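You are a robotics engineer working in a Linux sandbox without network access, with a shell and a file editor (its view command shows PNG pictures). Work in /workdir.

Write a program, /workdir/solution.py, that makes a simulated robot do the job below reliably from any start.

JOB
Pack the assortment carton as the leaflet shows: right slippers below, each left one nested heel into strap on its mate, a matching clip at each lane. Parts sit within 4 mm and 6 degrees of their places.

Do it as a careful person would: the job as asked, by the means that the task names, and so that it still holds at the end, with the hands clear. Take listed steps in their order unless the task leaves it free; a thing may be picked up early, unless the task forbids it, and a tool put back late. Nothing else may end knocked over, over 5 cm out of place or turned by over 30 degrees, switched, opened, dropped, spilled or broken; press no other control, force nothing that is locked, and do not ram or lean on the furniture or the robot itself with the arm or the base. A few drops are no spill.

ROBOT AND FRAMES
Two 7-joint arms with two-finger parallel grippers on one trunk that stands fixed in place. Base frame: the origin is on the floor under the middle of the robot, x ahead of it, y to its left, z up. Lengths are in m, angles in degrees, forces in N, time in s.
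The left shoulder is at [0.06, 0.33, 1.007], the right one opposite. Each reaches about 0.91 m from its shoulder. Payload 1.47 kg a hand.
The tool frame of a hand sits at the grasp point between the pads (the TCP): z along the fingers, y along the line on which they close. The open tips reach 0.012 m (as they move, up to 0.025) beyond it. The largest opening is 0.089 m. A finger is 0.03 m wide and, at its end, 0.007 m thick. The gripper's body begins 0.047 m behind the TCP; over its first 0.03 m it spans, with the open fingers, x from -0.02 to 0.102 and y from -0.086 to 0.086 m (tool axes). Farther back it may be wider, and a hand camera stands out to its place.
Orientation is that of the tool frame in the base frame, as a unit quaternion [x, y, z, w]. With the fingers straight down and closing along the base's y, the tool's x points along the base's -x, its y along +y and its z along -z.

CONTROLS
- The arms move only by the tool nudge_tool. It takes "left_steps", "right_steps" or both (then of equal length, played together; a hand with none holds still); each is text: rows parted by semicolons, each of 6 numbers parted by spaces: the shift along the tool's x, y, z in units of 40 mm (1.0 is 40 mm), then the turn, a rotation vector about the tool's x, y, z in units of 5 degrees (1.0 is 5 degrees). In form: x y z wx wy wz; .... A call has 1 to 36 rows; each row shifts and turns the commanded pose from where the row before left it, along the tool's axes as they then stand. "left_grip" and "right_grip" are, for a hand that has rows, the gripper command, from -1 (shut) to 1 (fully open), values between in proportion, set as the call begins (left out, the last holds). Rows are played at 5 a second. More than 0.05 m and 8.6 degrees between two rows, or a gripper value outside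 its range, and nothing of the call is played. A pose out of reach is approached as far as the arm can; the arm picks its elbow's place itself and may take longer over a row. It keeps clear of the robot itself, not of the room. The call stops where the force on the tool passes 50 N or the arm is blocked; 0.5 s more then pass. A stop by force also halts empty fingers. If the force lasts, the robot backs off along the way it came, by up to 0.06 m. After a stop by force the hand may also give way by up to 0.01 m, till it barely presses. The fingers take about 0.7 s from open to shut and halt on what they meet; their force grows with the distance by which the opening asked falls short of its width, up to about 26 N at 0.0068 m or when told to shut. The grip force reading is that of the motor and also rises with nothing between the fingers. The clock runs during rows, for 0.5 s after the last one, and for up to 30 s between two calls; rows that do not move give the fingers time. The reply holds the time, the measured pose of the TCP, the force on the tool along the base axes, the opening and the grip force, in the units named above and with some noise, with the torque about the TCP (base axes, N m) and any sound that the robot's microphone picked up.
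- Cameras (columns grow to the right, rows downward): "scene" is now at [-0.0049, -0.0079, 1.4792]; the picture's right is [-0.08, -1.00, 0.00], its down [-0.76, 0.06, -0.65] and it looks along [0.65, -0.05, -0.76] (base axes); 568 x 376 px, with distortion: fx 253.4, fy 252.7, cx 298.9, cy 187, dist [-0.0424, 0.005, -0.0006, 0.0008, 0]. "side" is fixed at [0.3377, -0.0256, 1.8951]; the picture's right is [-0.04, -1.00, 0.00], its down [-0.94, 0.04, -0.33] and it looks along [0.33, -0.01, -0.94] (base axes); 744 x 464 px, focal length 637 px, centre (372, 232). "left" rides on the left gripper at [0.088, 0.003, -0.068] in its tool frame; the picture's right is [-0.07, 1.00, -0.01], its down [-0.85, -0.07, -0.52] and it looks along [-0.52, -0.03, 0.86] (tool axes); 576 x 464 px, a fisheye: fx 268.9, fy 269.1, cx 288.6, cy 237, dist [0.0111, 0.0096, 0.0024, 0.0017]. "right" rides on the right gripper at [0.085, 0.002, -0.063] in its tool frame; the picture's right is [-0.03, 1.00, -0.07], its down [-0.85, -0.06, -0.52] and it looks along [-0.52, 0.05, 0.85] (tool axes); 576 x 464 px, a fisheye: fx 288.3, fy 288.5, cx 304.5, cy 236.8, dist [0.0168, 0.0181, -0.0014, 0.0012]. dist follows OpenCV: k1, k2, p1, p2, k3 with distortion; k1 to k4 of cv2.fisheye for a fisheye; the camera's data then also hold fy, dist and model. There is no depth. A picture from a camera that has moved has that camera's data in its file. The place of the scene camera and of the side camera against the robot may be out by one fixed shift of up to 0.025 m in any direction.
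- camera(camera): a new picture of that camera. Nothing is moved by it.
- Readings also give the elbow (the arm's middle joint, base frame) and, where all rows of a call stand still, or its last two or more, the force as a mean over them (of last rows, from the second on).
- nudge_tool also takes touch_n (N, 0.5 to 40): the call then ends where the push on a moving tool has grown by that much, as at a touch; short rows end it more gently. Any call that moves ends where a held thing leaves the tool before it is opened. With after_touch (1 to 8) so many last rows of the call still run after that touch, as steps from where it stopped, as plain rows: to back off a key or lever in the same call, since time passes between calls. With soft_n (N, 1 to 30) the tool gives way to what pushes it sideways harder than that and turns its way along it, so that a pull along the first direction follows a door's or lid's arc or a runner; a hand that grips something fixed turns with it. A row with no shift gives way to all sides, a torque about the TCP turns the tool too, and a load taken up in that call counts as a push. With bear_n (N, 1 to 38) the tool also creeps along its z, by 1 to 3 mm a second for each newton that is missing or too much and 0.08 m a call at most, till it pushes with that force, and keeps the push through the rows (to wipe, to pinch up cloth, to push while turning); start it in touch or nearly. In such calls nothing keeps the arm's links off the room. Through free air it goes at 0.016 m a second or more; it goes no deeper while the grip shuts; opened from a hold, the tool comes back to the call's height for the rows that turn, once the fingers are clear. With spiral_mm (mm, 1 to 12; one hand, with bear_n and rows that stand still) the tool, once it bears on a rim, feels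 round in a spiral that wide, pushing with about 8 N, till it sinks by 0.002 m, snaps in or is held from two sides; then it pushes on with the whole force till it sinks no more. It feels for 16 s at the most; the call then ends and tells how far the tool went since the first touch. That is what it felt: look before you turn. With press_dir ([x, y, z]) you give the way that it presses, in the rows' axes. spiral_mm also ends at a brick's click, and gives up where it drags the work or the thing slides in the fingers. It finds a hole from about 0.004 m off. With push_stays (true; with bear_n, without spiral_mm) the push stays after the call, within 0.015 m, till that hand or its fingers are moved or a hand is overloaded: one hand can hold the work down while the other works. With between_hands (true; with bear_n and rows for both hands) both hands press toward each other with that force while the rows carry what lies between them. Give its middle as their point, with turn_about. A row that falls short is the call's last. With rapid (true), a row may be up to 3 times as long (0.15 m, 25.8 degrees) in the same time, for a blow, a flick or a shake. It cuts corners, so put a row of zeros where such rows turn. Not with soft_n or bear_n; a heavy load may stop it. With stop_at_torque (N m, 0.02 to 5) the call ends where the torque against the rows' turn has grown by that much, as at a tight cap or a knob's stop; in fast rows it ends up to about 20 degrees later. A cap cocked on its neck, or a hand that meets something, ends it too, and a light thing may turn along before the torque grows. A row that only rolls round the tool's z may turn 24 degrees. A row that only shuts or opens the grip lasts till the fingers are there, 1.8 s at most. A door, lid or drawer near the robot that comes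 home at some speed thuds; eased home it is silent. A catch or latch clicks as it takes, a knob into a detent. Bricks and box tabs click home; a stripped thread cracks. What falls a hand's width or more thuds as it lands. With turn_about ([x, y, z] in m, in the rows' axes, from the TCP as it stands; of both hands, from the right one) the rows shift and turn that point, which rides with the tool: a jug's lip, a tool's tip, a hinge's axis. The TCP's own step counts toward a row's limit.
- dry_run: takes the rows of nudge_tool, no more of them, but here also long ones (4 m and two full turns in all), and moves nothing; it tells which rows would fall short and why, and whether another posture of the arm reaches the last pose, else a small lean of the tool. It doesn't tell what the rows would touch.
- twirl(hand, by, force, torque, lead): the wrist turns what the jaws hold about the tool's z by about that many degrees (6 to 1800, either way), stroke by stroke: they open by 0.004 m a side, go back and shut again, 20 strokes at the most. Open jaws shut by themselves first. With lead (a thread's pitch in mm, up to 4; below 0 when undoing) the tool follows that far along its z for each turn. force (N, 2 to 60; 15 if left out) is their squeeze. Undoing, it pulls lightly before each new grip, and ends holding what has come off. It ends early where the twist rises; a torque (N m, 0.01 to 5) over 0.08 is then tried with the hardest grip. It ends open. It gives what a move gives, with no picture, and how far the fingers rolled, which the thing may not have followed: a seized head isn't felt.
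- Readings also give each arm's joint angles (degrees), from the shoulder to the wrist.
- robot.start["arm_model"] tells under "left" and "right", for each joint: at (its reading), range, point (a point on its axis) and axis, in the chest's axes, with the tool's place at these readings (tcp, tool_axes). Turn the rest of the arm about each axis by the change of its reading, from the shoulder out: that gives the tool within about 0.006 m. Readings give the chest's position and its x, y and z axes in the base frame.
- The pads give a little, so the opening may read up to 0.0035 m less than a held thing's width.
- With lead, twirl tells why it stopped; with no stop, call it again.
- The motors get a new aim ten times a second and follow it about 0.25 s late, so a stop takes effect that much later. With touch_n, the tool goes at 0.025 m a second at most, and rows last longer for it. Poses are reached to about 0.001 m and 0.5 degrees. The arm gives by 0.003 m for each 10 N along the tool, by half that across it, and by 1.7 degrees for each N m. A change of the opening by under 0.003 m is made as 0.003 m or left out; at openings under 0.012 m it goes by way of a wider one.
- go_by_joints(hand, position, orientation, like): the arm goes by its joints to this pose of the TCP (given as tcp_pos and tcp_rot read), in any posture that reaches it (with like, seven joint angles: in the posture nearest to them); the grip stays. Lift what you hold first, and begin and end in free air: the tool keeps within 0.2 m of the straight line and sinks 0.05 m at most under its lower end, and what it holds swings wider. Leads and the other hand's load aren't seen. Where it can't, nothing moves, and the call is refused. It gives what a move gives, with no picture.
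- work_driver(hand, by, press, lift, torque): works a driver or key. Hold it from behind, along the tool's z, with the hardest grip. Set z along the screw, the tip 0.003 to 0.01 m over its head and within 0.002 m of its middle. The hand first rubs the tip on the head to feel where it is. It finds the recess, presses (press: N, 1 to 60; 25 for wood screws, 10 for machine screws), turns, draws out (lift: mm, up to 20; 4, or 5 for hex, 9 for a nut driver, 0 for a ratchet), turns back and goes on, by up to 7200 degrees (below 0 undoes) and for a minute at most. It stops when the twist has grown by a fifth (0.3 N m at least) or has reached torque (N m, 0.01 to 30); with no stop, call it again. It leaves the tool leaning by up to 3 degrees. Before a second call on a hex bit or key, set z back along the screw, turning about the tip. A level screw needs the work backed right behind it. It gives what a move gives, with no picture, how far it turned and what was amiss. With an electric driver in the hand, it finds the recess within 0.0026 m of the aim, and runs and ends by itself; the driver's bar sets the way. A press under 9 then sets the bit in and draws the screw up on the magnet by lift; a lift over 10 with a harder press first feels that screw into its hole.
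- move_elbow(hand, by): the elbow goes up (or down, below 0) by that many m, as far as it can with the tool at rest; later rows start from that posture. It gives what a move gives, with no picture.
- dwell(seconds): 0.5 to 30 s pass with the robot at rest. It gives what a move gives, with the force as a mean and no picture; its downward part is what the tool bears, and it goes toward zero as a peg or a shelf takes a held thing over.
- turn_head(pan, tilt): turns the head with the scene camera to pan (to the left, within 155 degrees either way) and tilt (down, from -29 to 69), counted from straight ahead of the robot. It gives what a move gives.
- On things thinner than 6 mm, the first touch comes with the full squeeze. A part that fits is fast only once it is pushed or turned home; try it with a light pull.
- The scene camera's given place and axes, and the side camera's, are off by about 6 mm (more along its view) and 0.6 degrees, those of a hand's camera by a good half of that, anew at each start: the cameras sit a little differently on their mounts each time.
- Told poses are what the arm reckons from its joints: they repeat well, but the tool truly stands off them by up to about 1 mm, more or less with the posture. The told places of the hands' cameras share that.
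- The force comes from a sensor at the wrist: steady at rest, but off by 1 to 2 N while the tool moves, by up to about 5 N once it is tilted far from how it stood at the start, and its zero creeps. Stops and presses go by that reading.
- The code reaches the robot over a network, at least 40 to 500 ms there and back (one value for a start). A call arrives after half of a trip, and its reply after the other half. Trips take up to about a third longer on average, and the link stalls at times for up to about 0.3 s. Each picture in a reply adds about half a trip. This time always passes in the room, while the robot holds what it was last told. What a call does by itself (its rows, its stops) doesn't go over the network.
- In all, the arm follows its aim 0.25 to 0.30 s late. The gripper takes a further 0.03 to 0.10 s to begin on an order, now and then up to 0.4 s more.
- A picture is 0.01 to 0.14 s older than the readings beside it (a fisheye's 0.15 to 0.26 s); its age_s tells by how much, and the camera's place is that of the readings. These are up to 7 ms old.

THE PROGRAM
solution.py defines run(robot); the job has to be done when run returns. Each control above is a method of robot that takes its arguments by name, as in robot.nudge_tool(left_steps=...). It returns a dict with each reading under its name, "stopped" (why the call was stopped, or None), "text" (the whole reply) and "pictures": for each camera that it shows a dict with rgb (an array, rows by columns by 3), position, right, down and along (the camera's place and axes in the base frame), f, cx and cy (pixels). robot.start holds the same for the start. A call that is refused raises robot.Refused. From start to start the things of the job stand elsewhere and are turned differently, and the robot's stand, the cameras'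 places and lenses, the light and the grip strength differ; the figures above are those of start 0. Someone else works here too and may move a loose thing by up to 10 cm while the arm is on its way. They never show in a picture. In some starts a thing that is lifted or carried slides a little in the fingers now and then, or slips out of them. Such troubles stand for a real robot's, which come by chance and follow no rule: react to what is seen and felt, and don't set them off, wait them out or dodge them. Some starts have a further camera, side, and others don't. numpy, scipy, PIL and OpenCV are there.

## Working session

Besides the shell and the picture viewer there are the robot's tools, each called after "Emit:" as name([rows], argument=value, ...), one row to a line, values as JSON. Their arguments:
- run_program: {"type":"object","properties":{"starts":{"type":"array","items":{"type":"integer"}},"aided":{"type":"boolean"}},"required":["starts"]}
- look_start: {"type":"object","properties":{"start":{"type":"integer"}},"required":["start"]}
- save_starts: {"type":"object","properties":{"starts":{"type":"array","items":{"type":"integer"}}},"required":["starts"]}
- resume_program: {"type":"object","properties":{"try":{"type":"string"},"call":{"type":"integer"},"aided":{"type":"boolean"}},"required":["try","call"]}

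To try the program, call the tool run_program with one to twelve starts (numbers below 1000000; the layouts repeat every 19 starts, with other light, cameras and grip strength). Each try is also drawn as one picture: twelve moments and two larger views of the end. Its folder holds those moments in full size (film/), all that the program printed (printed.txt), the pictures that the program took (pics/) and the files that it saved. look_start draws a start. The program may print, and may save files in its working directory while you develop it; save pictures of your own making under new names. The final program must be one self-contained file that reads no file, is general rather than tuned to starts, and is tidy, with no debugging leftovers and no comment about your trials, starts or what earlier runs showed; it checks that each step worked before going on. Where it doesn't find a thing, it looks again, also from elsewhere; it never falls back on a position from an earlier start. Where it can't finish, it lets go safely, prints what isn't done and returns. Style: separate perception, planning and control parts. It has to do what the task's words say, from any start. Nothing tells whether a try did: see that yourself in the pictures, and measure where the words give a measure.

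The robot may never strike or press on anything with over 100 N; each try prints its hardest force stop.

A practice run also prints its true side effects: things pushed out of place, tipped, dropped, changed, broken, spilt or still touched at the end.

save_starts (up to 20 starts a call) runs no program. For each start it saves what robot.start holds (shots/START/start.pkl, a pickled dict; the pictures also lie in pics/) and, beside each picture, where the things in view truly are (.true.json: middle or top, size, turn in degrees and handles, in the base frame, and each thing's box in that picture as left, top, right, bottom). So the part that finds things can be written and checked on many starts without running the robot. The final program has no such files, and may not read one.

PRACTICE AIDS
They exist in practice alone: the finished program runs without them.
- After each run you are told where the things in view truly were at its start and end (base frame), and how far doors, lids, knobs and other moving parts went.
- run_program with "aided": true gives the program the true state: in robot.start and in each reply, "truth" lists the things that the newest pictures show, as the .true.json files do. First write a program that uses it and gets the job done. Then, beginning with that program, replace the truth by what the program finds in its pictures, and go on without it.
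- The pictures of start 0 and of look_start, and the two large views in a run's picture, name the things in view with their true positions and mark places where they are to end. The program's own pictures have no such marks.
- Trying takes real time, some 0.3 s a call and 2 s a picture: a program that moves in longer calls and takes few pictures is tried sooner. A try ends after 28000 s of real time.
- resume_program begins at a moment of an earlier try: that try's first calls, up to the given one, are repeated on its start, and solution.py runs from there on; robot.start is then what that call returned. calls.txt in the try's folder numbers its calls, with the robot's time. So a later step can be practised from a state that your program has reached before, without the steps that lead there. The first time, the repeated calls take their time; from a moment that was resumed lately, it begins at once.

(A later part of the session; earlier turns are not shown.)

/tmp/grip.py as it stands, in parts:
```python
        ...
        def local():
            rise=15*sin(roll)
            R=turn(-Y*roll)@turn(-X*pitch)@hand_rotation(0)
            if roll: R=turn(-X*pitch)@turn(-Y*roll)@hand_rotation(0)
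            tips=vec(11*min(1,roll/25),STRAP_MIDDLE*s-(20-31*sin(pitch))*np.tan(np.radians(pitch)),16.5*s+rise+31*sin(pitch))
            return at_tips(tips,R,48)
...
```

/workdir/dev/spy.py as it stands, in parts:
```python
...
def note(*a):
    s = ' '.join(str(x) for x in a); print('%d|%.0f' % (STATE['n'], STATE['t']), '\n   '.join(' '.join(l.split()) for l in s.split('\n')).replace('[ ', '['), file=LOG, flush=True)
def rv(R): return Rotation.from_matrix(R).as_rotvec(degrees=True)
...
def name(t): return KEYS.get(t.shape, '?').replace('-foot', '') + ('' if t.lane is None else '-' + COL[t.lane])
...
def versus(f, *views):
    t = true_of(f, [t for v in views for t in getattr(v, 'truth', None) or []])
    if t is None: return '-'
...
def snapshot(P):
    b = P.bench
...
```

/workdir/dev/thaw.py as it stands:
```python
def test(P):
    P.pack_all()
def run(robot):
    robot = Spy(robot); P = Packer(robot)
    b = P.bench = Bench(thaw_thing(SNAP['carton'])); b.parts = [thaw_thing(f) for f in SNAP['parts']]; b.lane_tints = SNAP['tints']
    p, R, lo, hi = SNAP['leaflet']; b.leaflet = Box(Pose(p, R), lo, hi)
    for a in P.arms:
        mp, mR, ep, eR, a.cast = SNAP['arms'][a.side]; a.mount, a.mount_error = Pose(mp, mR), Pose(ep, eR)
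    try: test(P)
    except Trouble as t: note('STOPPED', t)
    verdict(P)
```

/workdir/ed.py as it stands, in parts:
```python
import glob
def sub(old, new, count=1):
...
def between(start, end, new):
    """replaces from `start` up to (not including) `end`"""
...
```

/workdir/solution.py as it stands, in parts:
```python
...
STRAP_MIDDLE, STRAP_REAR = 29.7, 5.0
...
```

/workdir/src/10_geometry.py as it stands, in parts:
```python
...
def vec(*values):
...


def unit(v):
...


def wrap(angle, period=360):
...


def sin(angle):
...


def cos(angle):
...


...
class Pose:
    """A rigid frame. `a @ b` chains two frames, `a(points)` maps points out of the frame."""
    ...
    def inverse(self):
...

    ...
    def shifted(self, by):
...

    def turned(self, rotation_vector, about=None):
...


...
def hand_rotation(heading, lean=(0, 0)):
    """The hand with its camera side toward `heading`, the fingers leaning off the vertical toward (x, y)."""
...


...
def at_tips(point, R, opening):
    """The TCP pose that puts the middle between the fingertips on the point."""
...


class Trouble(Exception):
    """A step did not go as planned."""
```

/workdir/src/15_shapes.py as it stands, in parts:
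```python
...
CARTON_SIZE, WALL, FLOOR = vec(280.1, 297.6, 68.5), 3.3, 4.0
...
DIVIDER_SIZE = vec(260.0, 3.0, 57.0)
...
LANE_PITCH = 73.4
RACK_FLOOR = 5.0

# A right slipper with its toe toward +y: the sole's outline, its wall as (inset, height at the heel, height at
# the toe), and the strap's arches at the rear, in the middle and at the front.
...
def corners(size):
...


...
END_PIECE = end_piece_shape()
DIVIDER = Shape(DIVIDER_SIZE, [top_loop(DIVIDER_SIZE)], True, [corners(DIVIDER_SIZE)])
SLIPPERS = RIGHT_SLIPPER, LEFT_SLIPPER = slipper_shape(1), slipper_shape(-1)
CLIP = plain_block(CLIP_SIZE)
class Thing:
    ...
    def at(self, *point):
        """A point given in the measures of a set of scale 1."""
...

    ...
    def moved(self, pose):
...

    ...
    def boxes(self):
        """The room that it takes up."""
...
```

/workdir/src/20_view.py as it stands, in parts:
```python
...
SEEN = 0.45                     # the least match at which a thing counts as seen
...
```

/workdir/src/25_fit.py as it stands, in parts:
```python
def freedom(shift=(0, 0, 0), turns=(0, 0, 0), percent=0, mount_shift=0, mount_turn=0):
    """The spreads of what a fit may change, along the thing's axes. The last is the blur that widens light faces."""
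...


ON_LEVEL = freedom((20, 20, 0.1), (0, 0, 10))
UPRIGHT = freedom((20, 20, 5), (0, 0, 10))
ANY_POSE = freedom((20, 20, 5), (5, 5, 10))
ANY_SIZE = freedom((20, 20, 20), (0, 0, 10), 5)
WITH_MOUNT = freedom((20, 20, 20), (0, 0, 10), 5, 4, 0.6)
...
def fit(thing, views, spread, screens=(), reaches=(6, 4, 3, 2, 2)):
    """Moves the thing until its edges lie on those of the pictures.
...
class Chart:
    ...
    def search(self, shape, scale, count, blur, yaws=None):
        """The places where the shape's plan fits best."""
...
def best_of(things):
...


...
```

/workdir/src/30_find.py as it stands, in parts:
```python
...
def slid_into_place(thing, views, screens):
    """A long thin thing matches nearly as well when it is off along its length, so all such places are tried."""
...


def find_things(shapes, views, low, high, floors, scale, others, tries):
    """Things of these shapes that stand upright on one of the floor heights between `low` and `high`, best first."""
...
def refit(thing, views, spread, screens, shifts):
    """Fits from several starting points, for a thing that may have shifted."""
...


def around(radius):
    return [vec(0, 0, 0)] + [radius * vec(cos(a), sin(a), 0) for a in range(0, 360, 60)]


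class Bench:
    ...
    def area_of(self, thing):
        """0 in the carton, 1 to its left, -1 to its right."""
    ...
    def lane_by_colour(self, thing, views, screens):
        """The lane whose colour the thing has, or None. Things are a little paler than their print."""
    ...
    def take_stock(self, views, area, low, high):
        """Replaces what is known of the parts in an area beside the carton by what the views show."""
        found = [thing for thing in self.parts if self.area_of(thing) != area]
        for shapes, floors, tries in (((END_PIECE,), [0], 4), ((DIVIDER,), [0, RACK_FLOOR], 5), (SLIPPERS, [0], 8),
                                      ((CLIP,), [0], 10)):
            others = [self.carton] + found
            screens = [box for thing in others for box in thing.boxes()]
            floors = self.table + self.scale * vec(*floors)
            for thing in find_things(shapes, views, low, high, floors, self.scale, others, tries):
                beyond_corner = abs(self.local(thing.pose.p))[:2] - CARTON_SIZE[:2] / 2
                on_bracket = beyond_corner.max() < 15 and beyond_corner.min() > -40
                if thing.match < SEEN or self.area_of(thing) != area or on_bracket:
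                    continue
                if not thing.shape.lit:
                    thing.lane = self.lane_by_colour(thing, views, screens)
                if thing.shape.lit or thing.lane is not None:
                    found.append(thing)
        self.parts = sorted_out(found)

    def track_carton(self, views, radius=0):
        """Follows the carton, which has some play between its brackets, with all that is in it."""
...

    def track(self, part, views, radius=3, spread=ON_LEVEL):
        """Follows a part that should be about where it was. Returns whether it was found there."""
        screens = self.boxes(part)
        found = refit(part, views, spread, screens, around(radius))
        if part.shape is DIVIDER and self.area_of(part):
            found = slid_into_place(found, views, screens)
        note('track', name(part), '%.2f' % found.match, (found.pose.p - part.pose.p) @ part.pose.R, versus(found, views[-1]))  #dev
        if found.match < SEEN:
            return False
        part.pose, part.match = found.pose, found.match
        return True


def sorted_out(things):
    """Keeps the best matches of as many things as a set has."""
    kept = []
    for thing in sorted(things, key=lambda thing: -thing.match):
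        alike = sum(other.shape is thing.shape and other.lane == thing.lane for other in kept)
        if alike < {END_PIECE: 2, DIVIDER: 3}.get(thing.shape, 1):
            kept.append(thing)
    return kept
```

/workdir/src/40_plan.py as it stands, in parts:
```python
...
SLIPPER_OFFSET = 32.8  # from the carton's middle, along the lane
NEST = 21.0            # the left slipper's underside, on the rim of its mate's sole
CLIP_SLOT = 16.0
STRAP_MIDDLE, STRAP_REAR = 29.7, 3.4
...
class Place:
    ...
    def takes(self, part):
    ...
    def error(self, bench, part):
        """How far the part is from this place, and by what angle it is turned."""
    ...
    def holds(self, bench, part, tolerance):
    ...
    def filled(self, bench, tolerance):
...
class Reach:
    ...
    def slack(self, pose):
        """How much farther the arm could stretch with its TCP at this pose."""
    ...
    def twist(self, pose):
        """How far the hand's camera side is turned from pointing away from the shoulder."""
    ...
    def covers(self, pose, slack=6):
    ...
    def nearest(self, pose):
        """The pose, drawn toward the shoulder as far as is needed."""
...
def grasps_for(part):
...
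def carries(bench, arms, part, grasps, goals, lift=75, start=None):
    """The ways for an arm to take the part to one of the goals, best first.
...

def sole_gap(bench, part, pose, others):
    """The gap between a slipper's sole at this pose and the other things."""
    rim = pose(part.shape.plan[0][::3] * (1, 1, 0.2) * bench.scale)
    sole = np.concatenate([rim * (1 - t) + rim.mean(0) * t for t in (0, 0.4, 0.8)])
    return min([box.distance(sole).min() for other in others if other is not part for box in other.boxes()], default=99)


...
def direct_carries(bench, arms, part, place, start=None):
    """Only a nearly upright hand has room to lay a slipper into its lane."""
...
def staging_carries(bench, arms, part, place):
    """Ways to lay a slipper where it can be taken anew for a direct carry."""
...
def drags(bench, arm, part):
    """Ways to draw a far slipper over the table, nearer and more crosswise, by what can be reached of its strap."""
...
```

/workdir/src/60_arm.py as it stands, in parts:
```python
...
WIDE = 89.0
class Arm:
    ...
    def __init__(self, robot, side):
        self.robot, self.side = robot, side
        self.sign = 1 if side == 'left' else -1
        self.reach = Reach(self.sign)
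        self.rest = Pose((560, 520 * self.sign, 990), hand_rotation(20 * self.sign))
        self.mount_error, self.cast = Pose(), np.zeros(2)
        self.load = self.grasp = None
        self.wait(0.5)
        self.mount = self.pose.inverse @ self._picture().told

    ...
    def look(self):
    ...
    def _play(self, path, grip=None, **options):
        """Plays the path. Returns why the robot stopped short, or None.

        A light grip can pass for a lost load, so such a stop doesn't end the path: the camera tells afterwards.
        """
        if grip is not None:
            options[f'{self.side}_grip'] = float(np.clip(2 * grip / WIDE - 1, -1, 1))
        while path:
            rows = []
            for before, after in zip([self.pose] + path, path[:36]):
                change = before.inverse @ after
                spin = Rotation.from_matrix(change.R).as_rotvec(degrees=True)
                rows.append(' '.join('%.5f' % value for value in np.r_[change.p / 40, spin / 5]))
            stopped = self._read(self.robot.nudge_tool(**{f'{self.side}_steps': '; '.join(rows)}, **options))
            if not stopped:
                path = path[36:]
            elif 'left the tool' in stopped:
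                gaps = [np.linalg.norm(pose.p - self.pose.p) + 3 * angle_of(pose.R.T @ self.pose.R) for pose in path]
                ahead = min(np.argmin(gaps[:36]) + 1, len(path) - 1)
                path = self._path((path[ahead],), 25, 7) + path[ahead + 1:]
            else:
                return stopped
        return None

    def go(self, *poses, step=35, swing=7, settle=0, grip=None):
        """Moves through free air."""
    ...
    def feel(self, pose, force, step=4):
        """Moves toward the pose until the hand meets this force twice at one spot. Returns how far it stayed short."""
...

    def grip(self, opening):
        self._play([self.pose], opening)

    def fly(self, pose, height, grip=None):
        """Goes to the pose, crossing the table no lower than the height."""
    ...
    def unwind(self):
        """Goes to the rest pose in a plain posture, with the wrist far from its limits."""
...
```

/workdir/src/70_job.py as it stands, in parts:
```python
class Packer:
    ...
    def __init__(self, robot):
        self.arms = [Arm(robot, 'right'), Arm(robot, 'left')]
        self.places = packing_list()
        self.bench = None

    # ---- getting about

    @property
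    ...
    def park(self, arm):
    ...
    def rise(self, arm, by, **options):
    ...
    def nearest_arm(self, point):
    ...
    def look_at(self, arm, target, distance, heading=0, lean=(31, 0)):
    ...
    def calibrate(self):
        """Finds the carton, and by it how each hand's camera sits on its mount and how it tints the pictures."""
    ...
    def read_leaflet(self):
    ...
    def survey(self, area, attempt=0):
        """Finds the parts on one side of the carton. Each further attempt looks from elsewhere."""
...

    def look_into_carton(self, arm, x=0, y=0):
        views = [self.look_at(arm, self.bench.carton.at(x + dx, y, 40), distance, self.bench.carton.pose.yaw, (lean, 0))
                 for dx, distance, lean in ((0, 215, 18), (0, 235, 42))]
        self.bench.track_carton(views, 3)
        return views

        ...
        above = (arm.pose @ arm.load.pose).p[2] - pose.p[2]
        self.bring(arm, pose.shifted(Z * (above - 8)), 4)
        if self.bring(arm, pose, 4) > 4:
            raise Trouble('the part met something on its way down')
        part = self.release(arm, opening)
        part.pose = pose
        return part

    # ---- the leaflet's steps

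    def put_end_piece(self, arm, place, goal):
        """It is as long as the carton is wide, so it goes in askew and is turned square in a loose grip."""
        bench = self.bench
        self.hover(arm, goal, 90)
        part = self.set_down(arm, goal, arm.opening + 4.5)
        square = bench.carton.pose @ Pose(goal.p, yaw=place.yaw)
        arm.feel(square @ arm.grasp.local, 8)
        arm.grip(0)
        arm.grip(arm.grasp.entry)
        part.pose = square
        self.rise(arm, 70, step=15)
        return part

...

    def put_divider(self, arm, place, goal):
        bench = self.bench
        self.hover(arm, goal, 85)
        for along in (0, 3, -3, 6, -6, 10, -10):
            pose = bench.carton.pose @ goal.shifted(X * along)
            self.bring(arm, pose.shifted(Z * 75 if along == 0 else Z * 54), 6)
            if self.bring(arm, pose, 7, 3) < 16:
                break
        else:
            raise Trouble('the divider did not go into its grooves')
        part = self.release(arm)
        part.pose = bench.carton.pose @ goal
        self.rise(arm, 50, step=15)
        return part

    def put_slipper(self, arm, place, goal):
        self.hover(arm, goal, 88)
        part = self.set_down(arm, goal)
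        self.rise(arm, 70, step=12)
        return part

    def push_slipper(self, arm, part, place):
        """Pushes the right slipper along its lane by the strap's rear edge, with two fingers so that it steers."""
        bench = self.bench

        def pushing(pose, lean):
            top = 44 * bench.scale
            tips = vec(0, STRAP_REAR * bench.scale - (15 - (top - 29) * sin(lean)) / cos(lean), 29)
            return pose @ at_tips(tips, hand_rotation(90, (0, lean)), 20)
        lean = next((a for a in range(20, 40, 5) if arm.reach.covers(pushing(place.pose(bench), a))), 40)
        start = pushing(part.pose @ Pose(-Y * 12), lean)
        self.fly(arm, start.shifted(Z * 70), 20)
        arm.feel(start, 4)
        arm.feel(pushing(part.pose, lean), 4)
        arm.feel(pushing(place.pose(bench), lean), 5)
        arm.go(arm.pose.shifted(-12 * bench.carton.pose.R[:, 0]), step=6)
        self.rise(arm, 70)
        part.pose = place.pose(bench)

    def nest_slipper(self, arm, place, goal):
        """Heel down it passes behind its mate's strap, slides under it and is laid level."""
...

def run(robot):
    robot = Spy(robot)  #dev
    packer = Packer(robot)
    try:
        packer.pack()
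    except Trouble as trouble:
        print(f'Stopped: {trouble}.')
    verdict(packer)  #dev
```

```bash
cd /workdir && python - <<'EOF'
from ed import *
sub("UPRIGHT = freedom((20, 20, 5), (0, 0, 10))\nANY_POSE = freedom((20, 20, 5), (5, 5, 10))\n", """ANY_POSE = freedom((20, 20, 10), (10, 10, 10))
HELD_BY_STRAP = freedom((3, 3, 3), (3, 0.1, 3))
HELD_BY_FACES = freedom((3, 0.3, 1), (0, 0.3, 0.3))
""")
between("    def track(self, part, views", "def sorted_out", '''    def track(self, part, views, radius=3):
        """Follows a part that should be about where it was. Returns whether it was found there."""
        screens = self.boxes(part)
        found = refit(part, views, ON_LEVEL, screens, around(radius))
        if part.shape is DIVIDER and self.area_of(part):
            found = slid_into_place(found, views, screens)
        if len(views) > 1:
            found = unlevelled(found, views, screens)
        note('track', name(part), '%.2f' % found.match, (found.middle - part.middle) @ part.pose.R, 't%.0f' % found.pose.tilt, versus(found, *views[::-1]))  #dev
        if found.match < SEEN:
            return False
        part.pose, part.match = found.pose, found.match
        return True

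    def recover(self, place, views, spot):
        """Searches round the spot for a part of the kind that the place takes. Returns whether one was found."""
        shape, screens, found = place.shape, self.boxes(), []
        floors = [0, RACK_FLOOR] if shape is DIVIDER else [0]
        if np.all(abs(self.local(spot)[:2]) < 220):
            floors += [FLOOR] + [NEST, 41, FLOOR + DIVIDER_SIZE[2]] * (shape in SLIPPERS)
        for floor in floors:
            for thing in find_things((shape,), views, spot[:2] - 130, spot[:2] + 130, [self.table + floor * self.scale],
                                     self.scale, self.parts, 4):
                thing = unlevelled(thing, views, screens)
                if not shape.lit:
                    thing.lane = self.lane_by_colour(thing, views, screens)
                if place.takes(thing) and self.plausible(thing):
                    found.append(thing)
        note('recover', *['%s %.2f %s t%.0f %s' % (name(t), t.match, t.pose.p.round(), t.pose.tilt, versus(t, *views)) for t in found])  #dev
        self.parts += [best_of(found)] if found else []
        return bool(found)

    def plausible(self, thing):
        """Whether the thing is well seen, and not one of the brackets at the carton's corners."""
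        beyond_corner = abs(self.local(thing.pose.p))[:2] - CARTON_SIZE[:2] / 2
        return thing.match > SEEN and not (thing.shape is CLIP and -40 < beyond_corner.min() < beyond_corner.max() < 15)


''')
sub("""                beyond_corner = abs(self.local(thing.pose.p))[:2] - CARTON_SIZE[:2] / 2
                on_bracket = beyond_corner.max() < 15 and beyond_corner.min() > -40
                if thing.match < SEEN or self.area_of(thing) != area or on_bracket:
""", """                if self.area_of(thing) != area or not self.plausible(thing):
""")
sub("def around(radius):", '''def unlevelled(thing, views, screens):
    """The thing with its height and tilt set free, if it matches clearly better so."""
    free, _ = fit(thing, views, ANY_POSE, screens, (10, 8, 6, 4, 3, 2, 2))
    return free if free.match > thing.match + 0.07 else thing


def around(radius):''')
sub("NEST = 21.0            # the left slipper's underside, on the rim of its mate's sole\n", "")
sub("RACK_FLOOR = 5.0\n", "RACK_FLOOR = 5.0\nNEST = 21.0  # a nested slipper's underside, on the rim of its mate's sole\n")
sub("""    def grip(self, opening):
        self._play([self.pose], opening)
""", """    def grip(self, opening):
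        self._play([self.pose] * 5, opening)
""")
between("    def look_into_carton(self", "    # ---- the leaflet's steps", '''    def search(self, place, spot):
        """Looks from three sides for a part that is missing near the spot."""
        arm = self.nearest_arm(spot)
        target = np.r_[spot[:2], self.bench.table + 20]
        views = [self.look_at(arm, target, 290, 0, lean) for lean in ((14, 0), (38, 16), (38, -16))]
        return self.bench.recover(place, views, target)

    def look_into_carton(self, arm, x=0, y=0):
        views = [self.look_at(arm, self.bench.carton.at(x, y, 40), distance, self.bench.carton.pose.yaw, (lean, 0))
                 for distance, lean in ((215, 18), (235, 44))]
        self.bench.track_carton(views, 3)
        return views

    def follow(self, part, views, radius=3):
        if not self.bench.track(part, views, radius):
            self.bench.parts.remove(part)
            raise Missing('the part is not where it should be', part.pose.p)

    # ---- taking and letting go

    def take(self, arm, part, grasp):
        """Closes the fingers on the part, after a last look at it."""
        bench = self.bench
        for _ in range(3):
            before = part.pose
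            self.fly(arm, arm.reach.nearest((part.pose @ grasp.local).shifted(Z * 110)), WIDE)
            self.follow(part, [arm.look()])
            if np.linalg.norm(part.pose.p - before.p) < 8:
                break
        hand = part.pose @ grasp.local
        if not arm.reach.covers(hand, 2):
            raise Trouble('the part is out of reach')
        way_in = unit(Z - hand.R[:, 1] * hand.R[2, 1])
        arm.go(arm.reach.nearest(hand.shifted(way_in * 65)), grip=grasp.entry, settle=3)
        if arm.feel(hand, 4) > 3.5:
            raise Trouble('the fingers met something on their way down')
        if part.shape in SLIPPERS:
            arm.grip(grasp.shut + 10)
        arm.grip(grasp.shut)
        note('grip', 'w%.1f/%.0f' % (arm.opening, arm.squeeze), arm.joints.round(), 'twist %.0f slack %.0f' % (arm.reach.twist(hand), arm.reach.slack(hand)))  #dev
        lag = arm.pose.inverse(hand.p) * (1, 0, 1)
        arm.load, arm.grasp, arm.taken_at = part.moved(grasp.local.inverse.shifted(lag)), grasp, hand
        bench.parts.remove(part)

    def check_load(self, arm):
        """Looks at the load and at the carton below it; the load may have slid in the fingers, or out of them."""
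        view, load = arm.look(), arm.load
        held, soft = load.moved(view.hand @ load.pose), load.shape in SLIPPERS
        found, _ = fit(held, [view], HELD_BY_STRAP if soft else HELD_BY_FACES, reaches=(12, 8, 6, 4, 3, 2))
        if soft:
            found = unlevelled(found, [view], ())
        note('load', name(load), 'w%.1f/%.0f m%.2f' % (arm.opening, arm.squeeze, found.match), (found.middle - held.middle) @ held.pose.R, rv(held.pose.R.T @ found.pose.R), 'assumed', versus(held, view), 'seen', versus(found, view))  #dev
        if (found.match < SEEN and arm.squeeze < 1.5) if soft else arm.opening < 0.4 * load.shape.size[1]:
            arm.load = None
            raise Missing('the part has slipped out of the fingers', arm.lost_at, arm.taken_at.p, arm.pose.p)
        if soft and found.match > SEEN:
            load.pose = view.hand.inverse @ found.pose
        self.bench.parts.append(found)
        self.bench.track_carton([view])
        self.bench.parts.remove(found)

    def hover(self, arm, goal, height):
        """Lifts the load and brings it over its goal, with its underside at this height above the table."""
        arm.lost_at = arm.pose.p
        self.rise(arm, 30, step=6)
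        self.rise(arm, 40, step=12)
        pose = self.bench.carton.pose @ goal
        hand = (pose @ arm.load.pose.inverse).shifted(Z * (self.bench.table + height - pose.p[2]))
        self.fly(arm, arm.reach.nearest(hand))
        self.check_load(arm)

    def bring(self, arm, pose, force, step=4):
        """Feels the load's way to the pose. Returns how far it stayed short."""
        return arm.feel(pose @ arm.load.pose.inverse, force, step)

    def release(self, arm, pose, opening=None):
        """Lets go of the load, which should then rest at the pose."""
        part, arm.load = arm.load.moved(pose), None
        self.bench.parts.append(part)
        arm.grip(opening or arm.grasp.entry)
        return part

    def withdraw(self, arm, by=65):
        """Takes the open fingers up and off a part, along their pads."""
        way_out = unit(Z - arm.pose.R[:, 1] * arm.pose.R[2, 1])
        arm.go(arm.reach.nearest(arm.pose.shifted(way_out * by)), step=12)

    def set_down(self, arm, goal, opening=None):
        """Lowers the load onto its goal and lets go."""
        pose = self.bench.carton.pose @ goal
        above = (arm.pose @ arm.load.pose).p[2] - pose.p[2]
        self.bring(arm, pose.shifted(Z * (above - 8)), 4)
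        if self.bring(arm, pose, 4) > (4 if arm.load.shape in SLIPPERS else 15):
            raise Trouble('the part met something on its way down')
        return self.release(arm, pose, opening)

    def put_back(self, arm):
        """Returns the load to where it was taken."""
        self.fly(arm, arm.reach.nearest(arm.taken_at.shifted(Z * 75)))
        arm.feel(arm.taken_at, 5)
        self.release(arm, arm.taken_at @ arm.grasp.local.inverse)
        self.withdraw(arm)

    def shift(self, arm, place, goal):
        """Slides the load a little way over what it rests on, or presses it home."""
        pose, soft = self.bench.carton.pose @ goal, arm.load.shape in SLIPPERS
        self.bring(arm, pose.shifted(Z * (2 if soft else 0)), 6 if soft else 25, 3)
        self.bring(arm, pose.shifted(Z * (1 if soft else -6)), 4 if soft else 35, 2)
        part = self.release(arm, pose)
        self.withdraw(arm)
        return part

''')
between("    def put_divider(self", "def run(robot)", '''    def put_divider(self, arm, place, goal):
        bench = self.bench
        self.hover(arm, goal, 85)
        for along in (0, 3, -3, 6, -6, 10, -10):
            pose = bench.carton.pose @ goal.shifted(X * along)
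            self.bring(arm, pose.shifted(Z * (75 if along == 0 else 62)), 6)
            if self.bring(arm, pose, 7, 3) < 16:
                break
        else:
            raise Trouble('the divider did not go into its grooves')
        part = self.release(arm, bench.carton.pose @ goal)
        self.withdraw(arm, 50)
        return part

    def put_slipper(self, arm, place, goal):
        self.hover(arm, goal, 88)
        part = self.set_down(arm, goal)
        self.withdraw(arm)
        return part

    def push_slipper(self, arm, part, place):
        """Pushes the right slipper along its lane by the strap's rear edge, with two fingers so that it steers."""
        bench = self.bench

        def pushing(pose, lean):
            top = 44 * bench.scale
            tips = vec(0, STRAP_REAR * bench.scale - (15 - (top - 29) * sin(lean)) / cos(lean), 29)
            return pose @ at_tips(tips, hand_rotation(90, (0, lean)), 20)
        lean = next((a for a in range(20, 40, 5) if arm.reach.covers(pushing(place.pose(bench), a))), 40)
        start = pushing(part.pose @ Pose(-Y * 12), lean)
        self.fly(arm, start.shifted(Z * 70), 20)
        if arm.feel(start, 4) > 4:
            raise Trouble('the fingers met something on their way down')
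        arm.feel(pushing(part.pose, lean), 4)
        arm.feel(pushing(place.pose(bench), lean), 5)
        part.pose = place.pose(bench)
        arm.go(arm.pose.shifted(-12 * bench.carton.pose.R[:, 0]), step=6)
        self.rise(arm, 70)

    def nest_slipper(self, arm, place, goal):
        """Heel down it passes behind its mate's strap, slides under it and is laid level."""
        def tipped(back, up, angle):
            pose = place.pose(self.bench, (-back, 0, up))
            return pose.turned(pose.R[:, 0] * angle, pose(-Y * 70))
        self.hover(arm, goal.shifted(-X * 17), 88)
        self.bring(arm, tipped(17, 48, 9), 4)
        for back, up, angle in ((17, 4, 9), (5, 3, 9), (0, 2.5, 0)):
            if self.bring(arm, tipped(back, up, angle), 4, 3) > 4:
                self.bring(arm, tipped(22, 6, 9), 4)
                raise Trouble('the slipper met something on its way in')
        part = self.release(arm, place.pose(self.bench))
        self.withdraw(arm)
        return part

    def put_clip(self, arm, place, goal):
        bench = self.bench
        self.hover(arm, goal, 100)
        for across in (0, 1.5, -1.5, 3, -3):
            pose = bench.carton.pose @ goal.shifted(X * across)
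            self.bring(arm, pose.shifted(Z * 30), 6)
            if self.bring(arm, pose.shifted(-Z * 4), 16, 2) < 16:
                break
        else:
            raise Trouble('the clip did not go over the wall')
        part = self.release(arm, bench.carton.pose @ goal)
        self.withdraw(arm, 50)
        return part

    # ---- the job

    def part_for(self, place):
        """The part for this place: of those that are in no other place, the one nearest to it."""
        bench = self.bench
        free = [part for part in bench.parts if place.takes(part)
                and not any(other.holds(bench, part, ROUGHLY) for other in self.places if other is not place)]
        return min(free, key=lambda part: place.error(bench, part)[0], default=None)

    def options(self, place, part):
        """Lists of carries for the part, each with the way to end them, in the order of preference."""
        bench, arms, grasps = self.bench, self.arms, grasps_for(part)
        offset = bench.local(part.pose.p) - place.point
        if place.holds(bench, part, ROUGHLY):
            yield carries(bench, arms, part, grasps, seats(bench, part, place), 0), self.shift
        elif part.shape is RIGHT_SLIPPER and in_line(bench, part, place):
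            yield carries(bench, arms, part, grasps, seats(bench, part, place, min(offset[0], 0)), 0), self.shift
        yield direct_carries(bench, arms, part, place), {
            END_PIECE: self.put_end_piece, DIVIDER: self.put_divider, RIGHT_SLIPPER: self.put_slipper,
            LEFT_SLIPPER: self.nest_slipper, CLIP: self.put_clip}[part.shape]
        if part.shape in SLIPPERS:
            yield staging_carries(bench, arms, part, place), self.put_slipper
            if bench.area_of(part):
                yield drags(bench, self.nearest_arm(part.pose.p), part), self.shift

    def advance(self, place, part):
        """Does the next thing that brings the part to its place, and looks at the outcome."""
        bench = self.bench
        arm = self.nearest_arm(place.pose(bench).p)
        if wants_push(bench, part, place):
            (self.push_end_piece if part.shape is END_PIECE else self.push_slipper)(arm, part, place)
        else:
            found, put = next((option for option in self.options(place, part) if option[0]), (None, None))
            if not found:
                raise Trouble('no hand can take the part')
            _, arm, grasp, goal = carry = min(found, key=lambda c: c.cost + self.chance.uniform(0, 15 * self.mishaps[place]))
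            note('carry', arm.side, put.__name__, 'lean', grasp.lean, 'gcost %.0f cost %.0f' % (grasp.cost, carry.cost), goal.p.round(), round(goal.yaw))  #dev
            self.take(arm, part, grasp)
            part = put(arm, place, goal)
        if not bench.area_of(part):
            x, y, _ = bench.local(part.pose.p)
            views = self.look_into_carton(arm, 0.5 * x, y)
            self.follow(part, views, 5)
            note('at', bench.local(part.pose.p) - place.point, '%.1f' % wrap(part.pose.yaw - place.pose(bench).yaw, part.shape.period))  #dev
            if part.shape is LEFT_SLIPPER and place.holds(bench, part, ROUGHLY):
                bench.track(self.part_for(place.needs[0]), views)

    def clear_up(self, place, trouble):
        """Gets the hands free after a mishap and looks for what has gone astray."""
        for arm in self.arms:
            if arm.load:
                self.put_back(arm)
            elif arm.pose.p[2] < self.cruise - 30:
                self.withdraw(arm)
        if isinstance(trouble, Missing):
            looked = []
            for spot in trouble.spots:
                if all(np.linalg.norm((spot - other)[:2]) > 60 for other in looked):
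                    looked.append(spot)
                    if self.search(place, spot):
                        break

    def work_on(self, place):
        for arm in self.arms:
            if abs(arm.joints[2]) > 50:
                self.park(arm)
                arm.unwind()
        part = self.part_for(place)
        if part:
            self.advance(place, part)
        elif not self.search(place, self.bench.carton.pose.p):
            for area in (-1, 1):
                self.survey(area, self.tries[place])

    def next_place(self):
        """The first place that needs work and can have it. Once a place has had some tries, less neatness will do."""
        for place in self.places:
            tolerance = NEATLY if self.tries[place] < 3 and place not in self.passed else WELL_ENOUGH
            if place.filled(self.bench, tolerance):
                self.passed.add(place)
            elif self.tries[place] < 9 and self.mishaps[place] < 4 and all(
                    other.filled(self.bench, ROUGHLY) for other in place.needs):
                if not any(place in other.needs and other.filled(self.bench, ROUGHLY) for other in self.places):
                    return place
        return None

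    def pack(self):
        for arm in self.arms:
            arm.unwind()
        self.calibrate()
        self.read_leaflet()
        self.survey(-1)
        self.survey(1)
        self.pack_all()

    def pack_all(self):
        while place := self.next_place():
            note('==', place.name); snapshot(self)  #dev
            self.tries[place] += 1
            try:
                self.work_on(place)
            except Trouble as trouble:
                note('TROUBLE', trouble)  #dev
                self.mishaps[place] += 1
                self.clear_up(place, trouble)


''')
sub("        self.bench = None\n", "        self.bench = None\n        self.tries, self.mishaps, self.passed = collections.Counter(), collections.Counter(), set()\n        self.chance = np.random.default_rng(0)\n")
sub('''    """A step did not go as planned."""
''', '''    """A step did not go as planned."""


class Missing(Trouble):
    """A part has gone astray, and is likely near one of the spots."""

    def __init__(self, message, *spots):
        super().__init__(message)
        self.spots = spots
''')
sub("self.load = self.grasp = None", "self.load = self.grasp = self.taken_at = self.lost_at = None")
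sub("            elif 'left the tool' in stopped:\n", "            elif 'left the tool' in stopped:\n                self.lost_at = self.pose.p\n")
sub("def sole_gap(", '''def seats(bench, part, place, along=0):
    """The goal for a part that is nearly in its place, or in line with it that far along the lane."""
    yaw = part.shape.period * round(wrap(part.pose.yaw - place.pose(bench).yaw) / part.shape.period)
    return [(0, bench.carton.pose.inverse @ place.pose(bench, (along, 0, 0), yaw))]


def in_line(bench, part, place):
    """Whether the part stands on the carton's floor, turned as it should be and off its place only lengthwise."""
    _, aside, above = bench.local(part.pose.p) - place.point
    return abs(aside) < 12 and abs(above) < 4 and place.error(bench, part)[1] < 15


def wants_push(bench, part, place):
    """Whether a push along the carton is all that the part needs."""
    along, aside, _ = bench.local(part.pose.p) - place.point
    straight = abs(aside) < 2.3 and place.error(bench, part)[1] < 3.5
    return in_line(bench, part, place) and (part.shape is END_PIECE
                                            or part.shape is RIGHT_SLIPPER and straight and along < -1.5)


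def sole_gap(''')
sub("""        part.pose = square
        self.rise(arm, 70, step=15)
""", """        part.pose = square
        self.withdraw(arm)
""")
EOF
./build dev
```

```text
1618 solution.py
```

Emit:
run_program(starts=[19,1,2,4], aided=true)

```text
start 19: the program ran to its end; ended at 1770 s after 836 calls; force stops 0; side effects: none; picture: runs/020_start19/film.png
truly, at the start (base frame, m): slotted end piece middle [0.682, -0.245, 0.759], turned -1.0 degrees; slotted end piece middle [0.679, -0.291, 0.759], turned 3.0 degrees; card divider middle [0.717, 0.208, 0.77], turned 170.0 degrees; card divider middle [0.712, 0.182, 0.77], turned 170.0 degrees; card divider middle [0.707, 0.156, 0.77], turned 170.0 degrees; small pink right-foot slipper middle [0.841, 0.352, 0.759], turned 7.0 degrees; small pink left-foot slipper middle [0.743, 0.322, 0.759], turned 169.0 degrees; pink size clip middle [0.712, -0.343, 0.749], turned 15.0 degrees; small green right-foot slipper middle [0.831, -0.468, 0.759], turned 14.0 degrees; small green left-foot slipper middle [0.665, 0.34, 0.759], turned -1.0 degrees; green size clip middle [0.519, -0.34, 0.749], turned -4.0 degrees; small blue right-foot slipper middle [0.723, -0.505, 0.759], turned 178.0 degrees; small blue left-foot slipper middle [0.567, 0.353, 0.759], turned -17.0 degrees; blue size clip middle [0.767, -0.336, 0.749], turned 2.0 degrees; small white right-foot slipper middle [0.633, -0.444, 0.759], turned -12.0 degrees; small white left-foot slipper middle [0.538, -0.449, 0.759], turned -23.0 degrees
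truly, at the end (base frame, m): slotted end piece middle [0.818, -0.05, 0.763], turned -91.0 degrees; slotted end piece middle [0.56, -0.044, 0.763], turned 89.0 degrees; card divider middle [0.69, 0.027, 0.769], turned 179.0 degrees; card divider middle [0.689, -0.048, 0.769], turned 179.0 degrees; card divider middle [0.687, -0.12, 0.769], turned 179.0 degrees; small pink right-foot slipper middle [0.725, 0.06, 0.763], turned -89.0 degrees; small pink left-foot slipper middle [0.659, 0.063, 0.78], turned 88.0 degrees; pink size clip middle [0.553, 0.067, 0.801], turned 89.0 degrees; small green right-foot slipper middle [0.735, -0.016, 0.763], turned -91.0 degrees; small green left-foot slipper middle [0.653, -0.01, 0.779], turned 88.0 degrees; green size clip middle [0.551, -0.007, 0.801], turned 89.0 degrees; small blue right-foot slipper middle [0.721, -0.087, 0.763], turned -91.0 degrees; small blue left-foot slipper middle [0.657, -0.084, 0.78], turned 88.0 degrees; blue size clip middle [0.549, -0.081, 0.801], turned 88.0 degrees; small white right-foot slipper middle [0.73, -0.162, 0.763], turned -90.0 degrees; small white left-foot slipper middle [0.653, -0.157, 0.78], turned 87.0 degrees

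start 1: the program ran to its end; ended at 1463 s after 634 calls; force stops 0; side effects: none; picture: runs/020_start1/film.png
truly, at the start (base frame, m): slotted end piece middle [0.679, -0.256, 0.758], turned -7.0 degrees; slotted end piece middle [0.637, -0.324, 0.758], turned -14.0 degrees; card divider middle [0.747, 0.161, 0.769], turned 173.0 degrees; card divider middle [0.744, 0.135, 0.769], turned 173.0 degrees; card divider middle [0.741, 0.109, 0.769], turned 173.0 degrees; small pink right-foot slipper middle [0.795, -0.506, 0.758], turned 138.0 degrees; small pink left-foot slipper middle [0.773, 0.315, 0.758], turned 174.0 degrees; pink size clip middle [0.616, -0.371, 0.748], turned 175.0 degrees; small green right-foot slipper middle [0.873, 0.26, 0.758], turned -45.0 degrees; small green left-foot slipper middle [0.682, -0.48, 0.758], turned 8.0 degrees; green size clip middle [0.679, -0.375, 0.748], turned 143.0 degrees; small blue right-foot slipper middle [0.693, 0.35, 0.758], turned 6.0 degrees; small blue left-foot slipper middle [0.603, -0.472, 0.758], turned -178.0 degrees; blue size clip middle [0.871, -0.282, 0.748], turned 20.0 degrees; small white right-foot slipper middle [0.592, 0.278, 0.758], turned 175.0 degrees; small white left-foot slipper middle [0.521, -0.452, 0.758], turned 6.0 degrees
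truly, at the end (base frame, m): slotted end piece middle [0.727, -0.398, 0.792], turned 174.0 degrees; slotted end piece middle [0.748, -0.218, 0.759], turned -7.0 degrees; card divider middle [0.752, 0.161, 0.769], turned 173.0 degrees; card divider middle [0.754, 0.137, 0.768], turned 173.0 degrees; card divider middle [0.854, -0.291, 0.791], turned 83.0 degrees; small pink right-foot slipper middle [0.795, -0.506, 0.758], turned 138.0 degrees; small pink left-foot slipper middle [0.773, 0.315, 0.758], turned 174.0 degrees; pink size clip middle [0.626, -0.38, 0.748], turned 178.0 degrees; small green right-foot slipper middle [0.873, 0.26, 0.758], turned -45.0 degrees; small green left-foot slipper middle [0.682, -0.48, 0.758], turned 8.0 degrees; green size clip middle [0.679, -0.375, 0.748], turned 143.0 degrees; small blue right-foot slipper middle [0.693, 0.35, 0.758], turned 6.0 degrees; small blue left-foot slipper middle [0.603, -0.472, 0.758], turned -178.0 degrees; blue size clip middle [0.891, -0.304, 0.748], turned 19.0 degrees; small white right-foot slipper middle [0.592, 0.278, 0.758], turned 175.0 degrees; small white left-foot slipper middle [0.521, -0.452, 0.758], turned 6.0 degrees

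start 2: the program ran to its end; ended at 1585 s after 730 calls; force stops 0; side effects: none; picture: runs/020_start2/film.png
truly, at the start (base frame, m): slotted end piece middle [0.664, -0.294, 0.763], turned -6.0 degrees; slotted end piece middle [0.669, -0.353, 0.763], turned -6.0 degrees; card divider middle [0.734, 0.141, 0.774], turned 172.0 degrees; card divider middle [0.73, 0.114, 0.774], turned 172.0 degrees; card divider middle [0.711, 0.069, 0.769], turned 175.0 degrees; small pink right-foot slipper middle [0.507, -0.512, 0.763], turned -17.0 degrees; small pink left-foot slipper middle [0.774, 0.267, 0.763], turned -178.0 degrees; pink size clip middle [0.769, -0.398, 0.752], turned 11.0 degrees; small green right-foot slipper middle [0.706, -0.503, 0.763], turned 173.0 degrees; small green left-foot slipper middle [0.585, 0.276, 0.763], turned -14.0 degrees; green size clip middle [0.567, -0.396, 0.752], turned -20.0 degrees; small blue right-foot slipper middle [0.599, -0.505, 0.763], turned -179.0 degrees; small blue left-foot slipper middle [0.684, 0.285, 0.763], turned 171.0 degrees; blue size clip middle [0.619, -0.402, 0.752], turned -174.0 degrees; small white right-foot slipper middle [0.925, -0.391, 0.763], turned -33.0 degrees; small white left-foot slipper middle [0.88, 0.245, 0.763], turned 13.0 degrees
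truly, at the end (base frame, m): slotted end piece middle [0.827, -0.125, 0.767], turned -96.0 degrees; slotted end piece middle [0.562, -0.096, 0.767], turned 84.0 degrees; card divider middle [0.703, -0.036, 0.773], turned 174.0 degrees; card divider middle [0.694, -0.111, 0.773], turned 174.0 degrees; card divider middle [0.687, -0.185, 0.773], turned 174.0 degrees; small pink right-foot slipper middle [0.739, -0.003, 0.767], turned -97.0 degrees; small pink left-foot slipper middle [0.675, 0.006, 0.785], turned 83.0 degrees; pink size clip middle [0.565, 0.018, 0.806], turned 84.0 degrees; small green right-foot slipper middle [0.732, -0.078, 0.767], turned -96.0 degrees; small green left-foot slipper middle [0.666, -0.069, 0.785], turned 83.0 degrees; green size clip middle [0.557, -0.059, 0.806], turned 84.0 degrees; small blue right-foot slipper middle [0.724, -0.154, 0.767], turned -96.0 degrees; small blue left-foot slipper middle [0.659, -0.145, 0.785], turned 83.0 degrees; blue size clip middle [0.548, -0.134, 0.806], turned -97.0 degrees; small white right-foot slipper middle [0.714, -0.227, 0.767], turned -96.0 degrees; small white left-foot slipper middle [0.651, -0.22, 0.785], turned 83.0 degrees

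start 4: the program ran to its end; ended at 2413 s after 903 calls; force stops 0; side effects: none; picture: runs/020_start4/film.png
truly, at the start (base frame, m): slotted end piece middle [0.666, -0.21, 0.768], turned 0.0 degrees; slotted end piece middle [0.658, -0.27, 0.768], turned 0.0 degrees; card divider middle [0.711, 0.243, 0.778], turned -166.0 degrees; card divider middle [0.718, 0.218, 0.778], turned -166.0 degrees; card divider middle [0.724, 0.192, 0.778], turned -166.0 degrees; small pink right-foot slipper middle [0.75, 0.373, 0.768], turned 166.0 degrees; small pink left-foot slipper middle [0.557, 0.359, 0.768], turned 12.0 degrees; pink size clip middle [0.553, -0.309, 0.757], turned 2.0 degrees; small green right-foot slipper middle [0.894, -0.395, 0.768], turned 25.0 degrees; small green left-foot slipper middle [0.766, -0.438, 0.768], turned -21.0 degrees; green size clip middle [0.648, -0.324, 0.757], turned 6.0 degrees; small blue right-foot slipper middle [0.929, 0.38, 0.768], turned 170.0 degrees; small blue left-foot slipper middle [0.556, -0.463, 0.768], turned 6.0 degrees; blue size clip middle [0.79, -0.336, 0.757], turned 29.0 degrees; small white right-foot slipper middle [0.655, -0.441, 0.768], turned 6.0 degrees; small white left-foot slipper middle [0.643, 0.372, 0.768], turned -14.0 degrees
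truly, at the end (base frame, m): slotted end piece middle [0.821, -0.027, 0.772], turned -90.0 degrees; slotted end piece middle [0.566, -0.026, 0.772], turned 90.0 degrees; card divider middle [0.695, 0.046, 0.777], turned 180.0 degrees; card divider middle [0.694, -0.026, 0.777], turned 180.0 degrees; card divider middle [0.694, -0.099, 0.777], turned 180.0 degrees; small pink right-foot slipper middle [0.725, 0.082, 0.772], turned -88.0 degrees; small pink left-foot slipper middle [0.663, 0.082, 0.788], turned 90.0 degrees; pink size clip middle [0.556, 0.082, 0.809], turned 90.0 degrees; small green right-foot slipper middle [0.65, -0.514, 0.768], turned 168.0 degrees; small green left-foot slipper middle [0.766, -0.438, 0.768], turned -21.0 degrees; green size clip middle [0.556, 0.011, 0.809], turned 90.0 degrees; small blue right-foot slipper middle [0.642, -0.067, 0.794], turned -84.0 degrees; small blue left-foot slipper middle [0.556, -0.463, 0.768], turned 6.0 degrees; blue size clip middle [0.556, -0.063, 0.809], turned 90.0 degrees; small white right-foot slipper middle [0.724, -0.136, 0.772], turned -90.0 degrees; small white left-foot slipper middle [0.65, 0.371, 0.768], turned -32.0 degrees
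```

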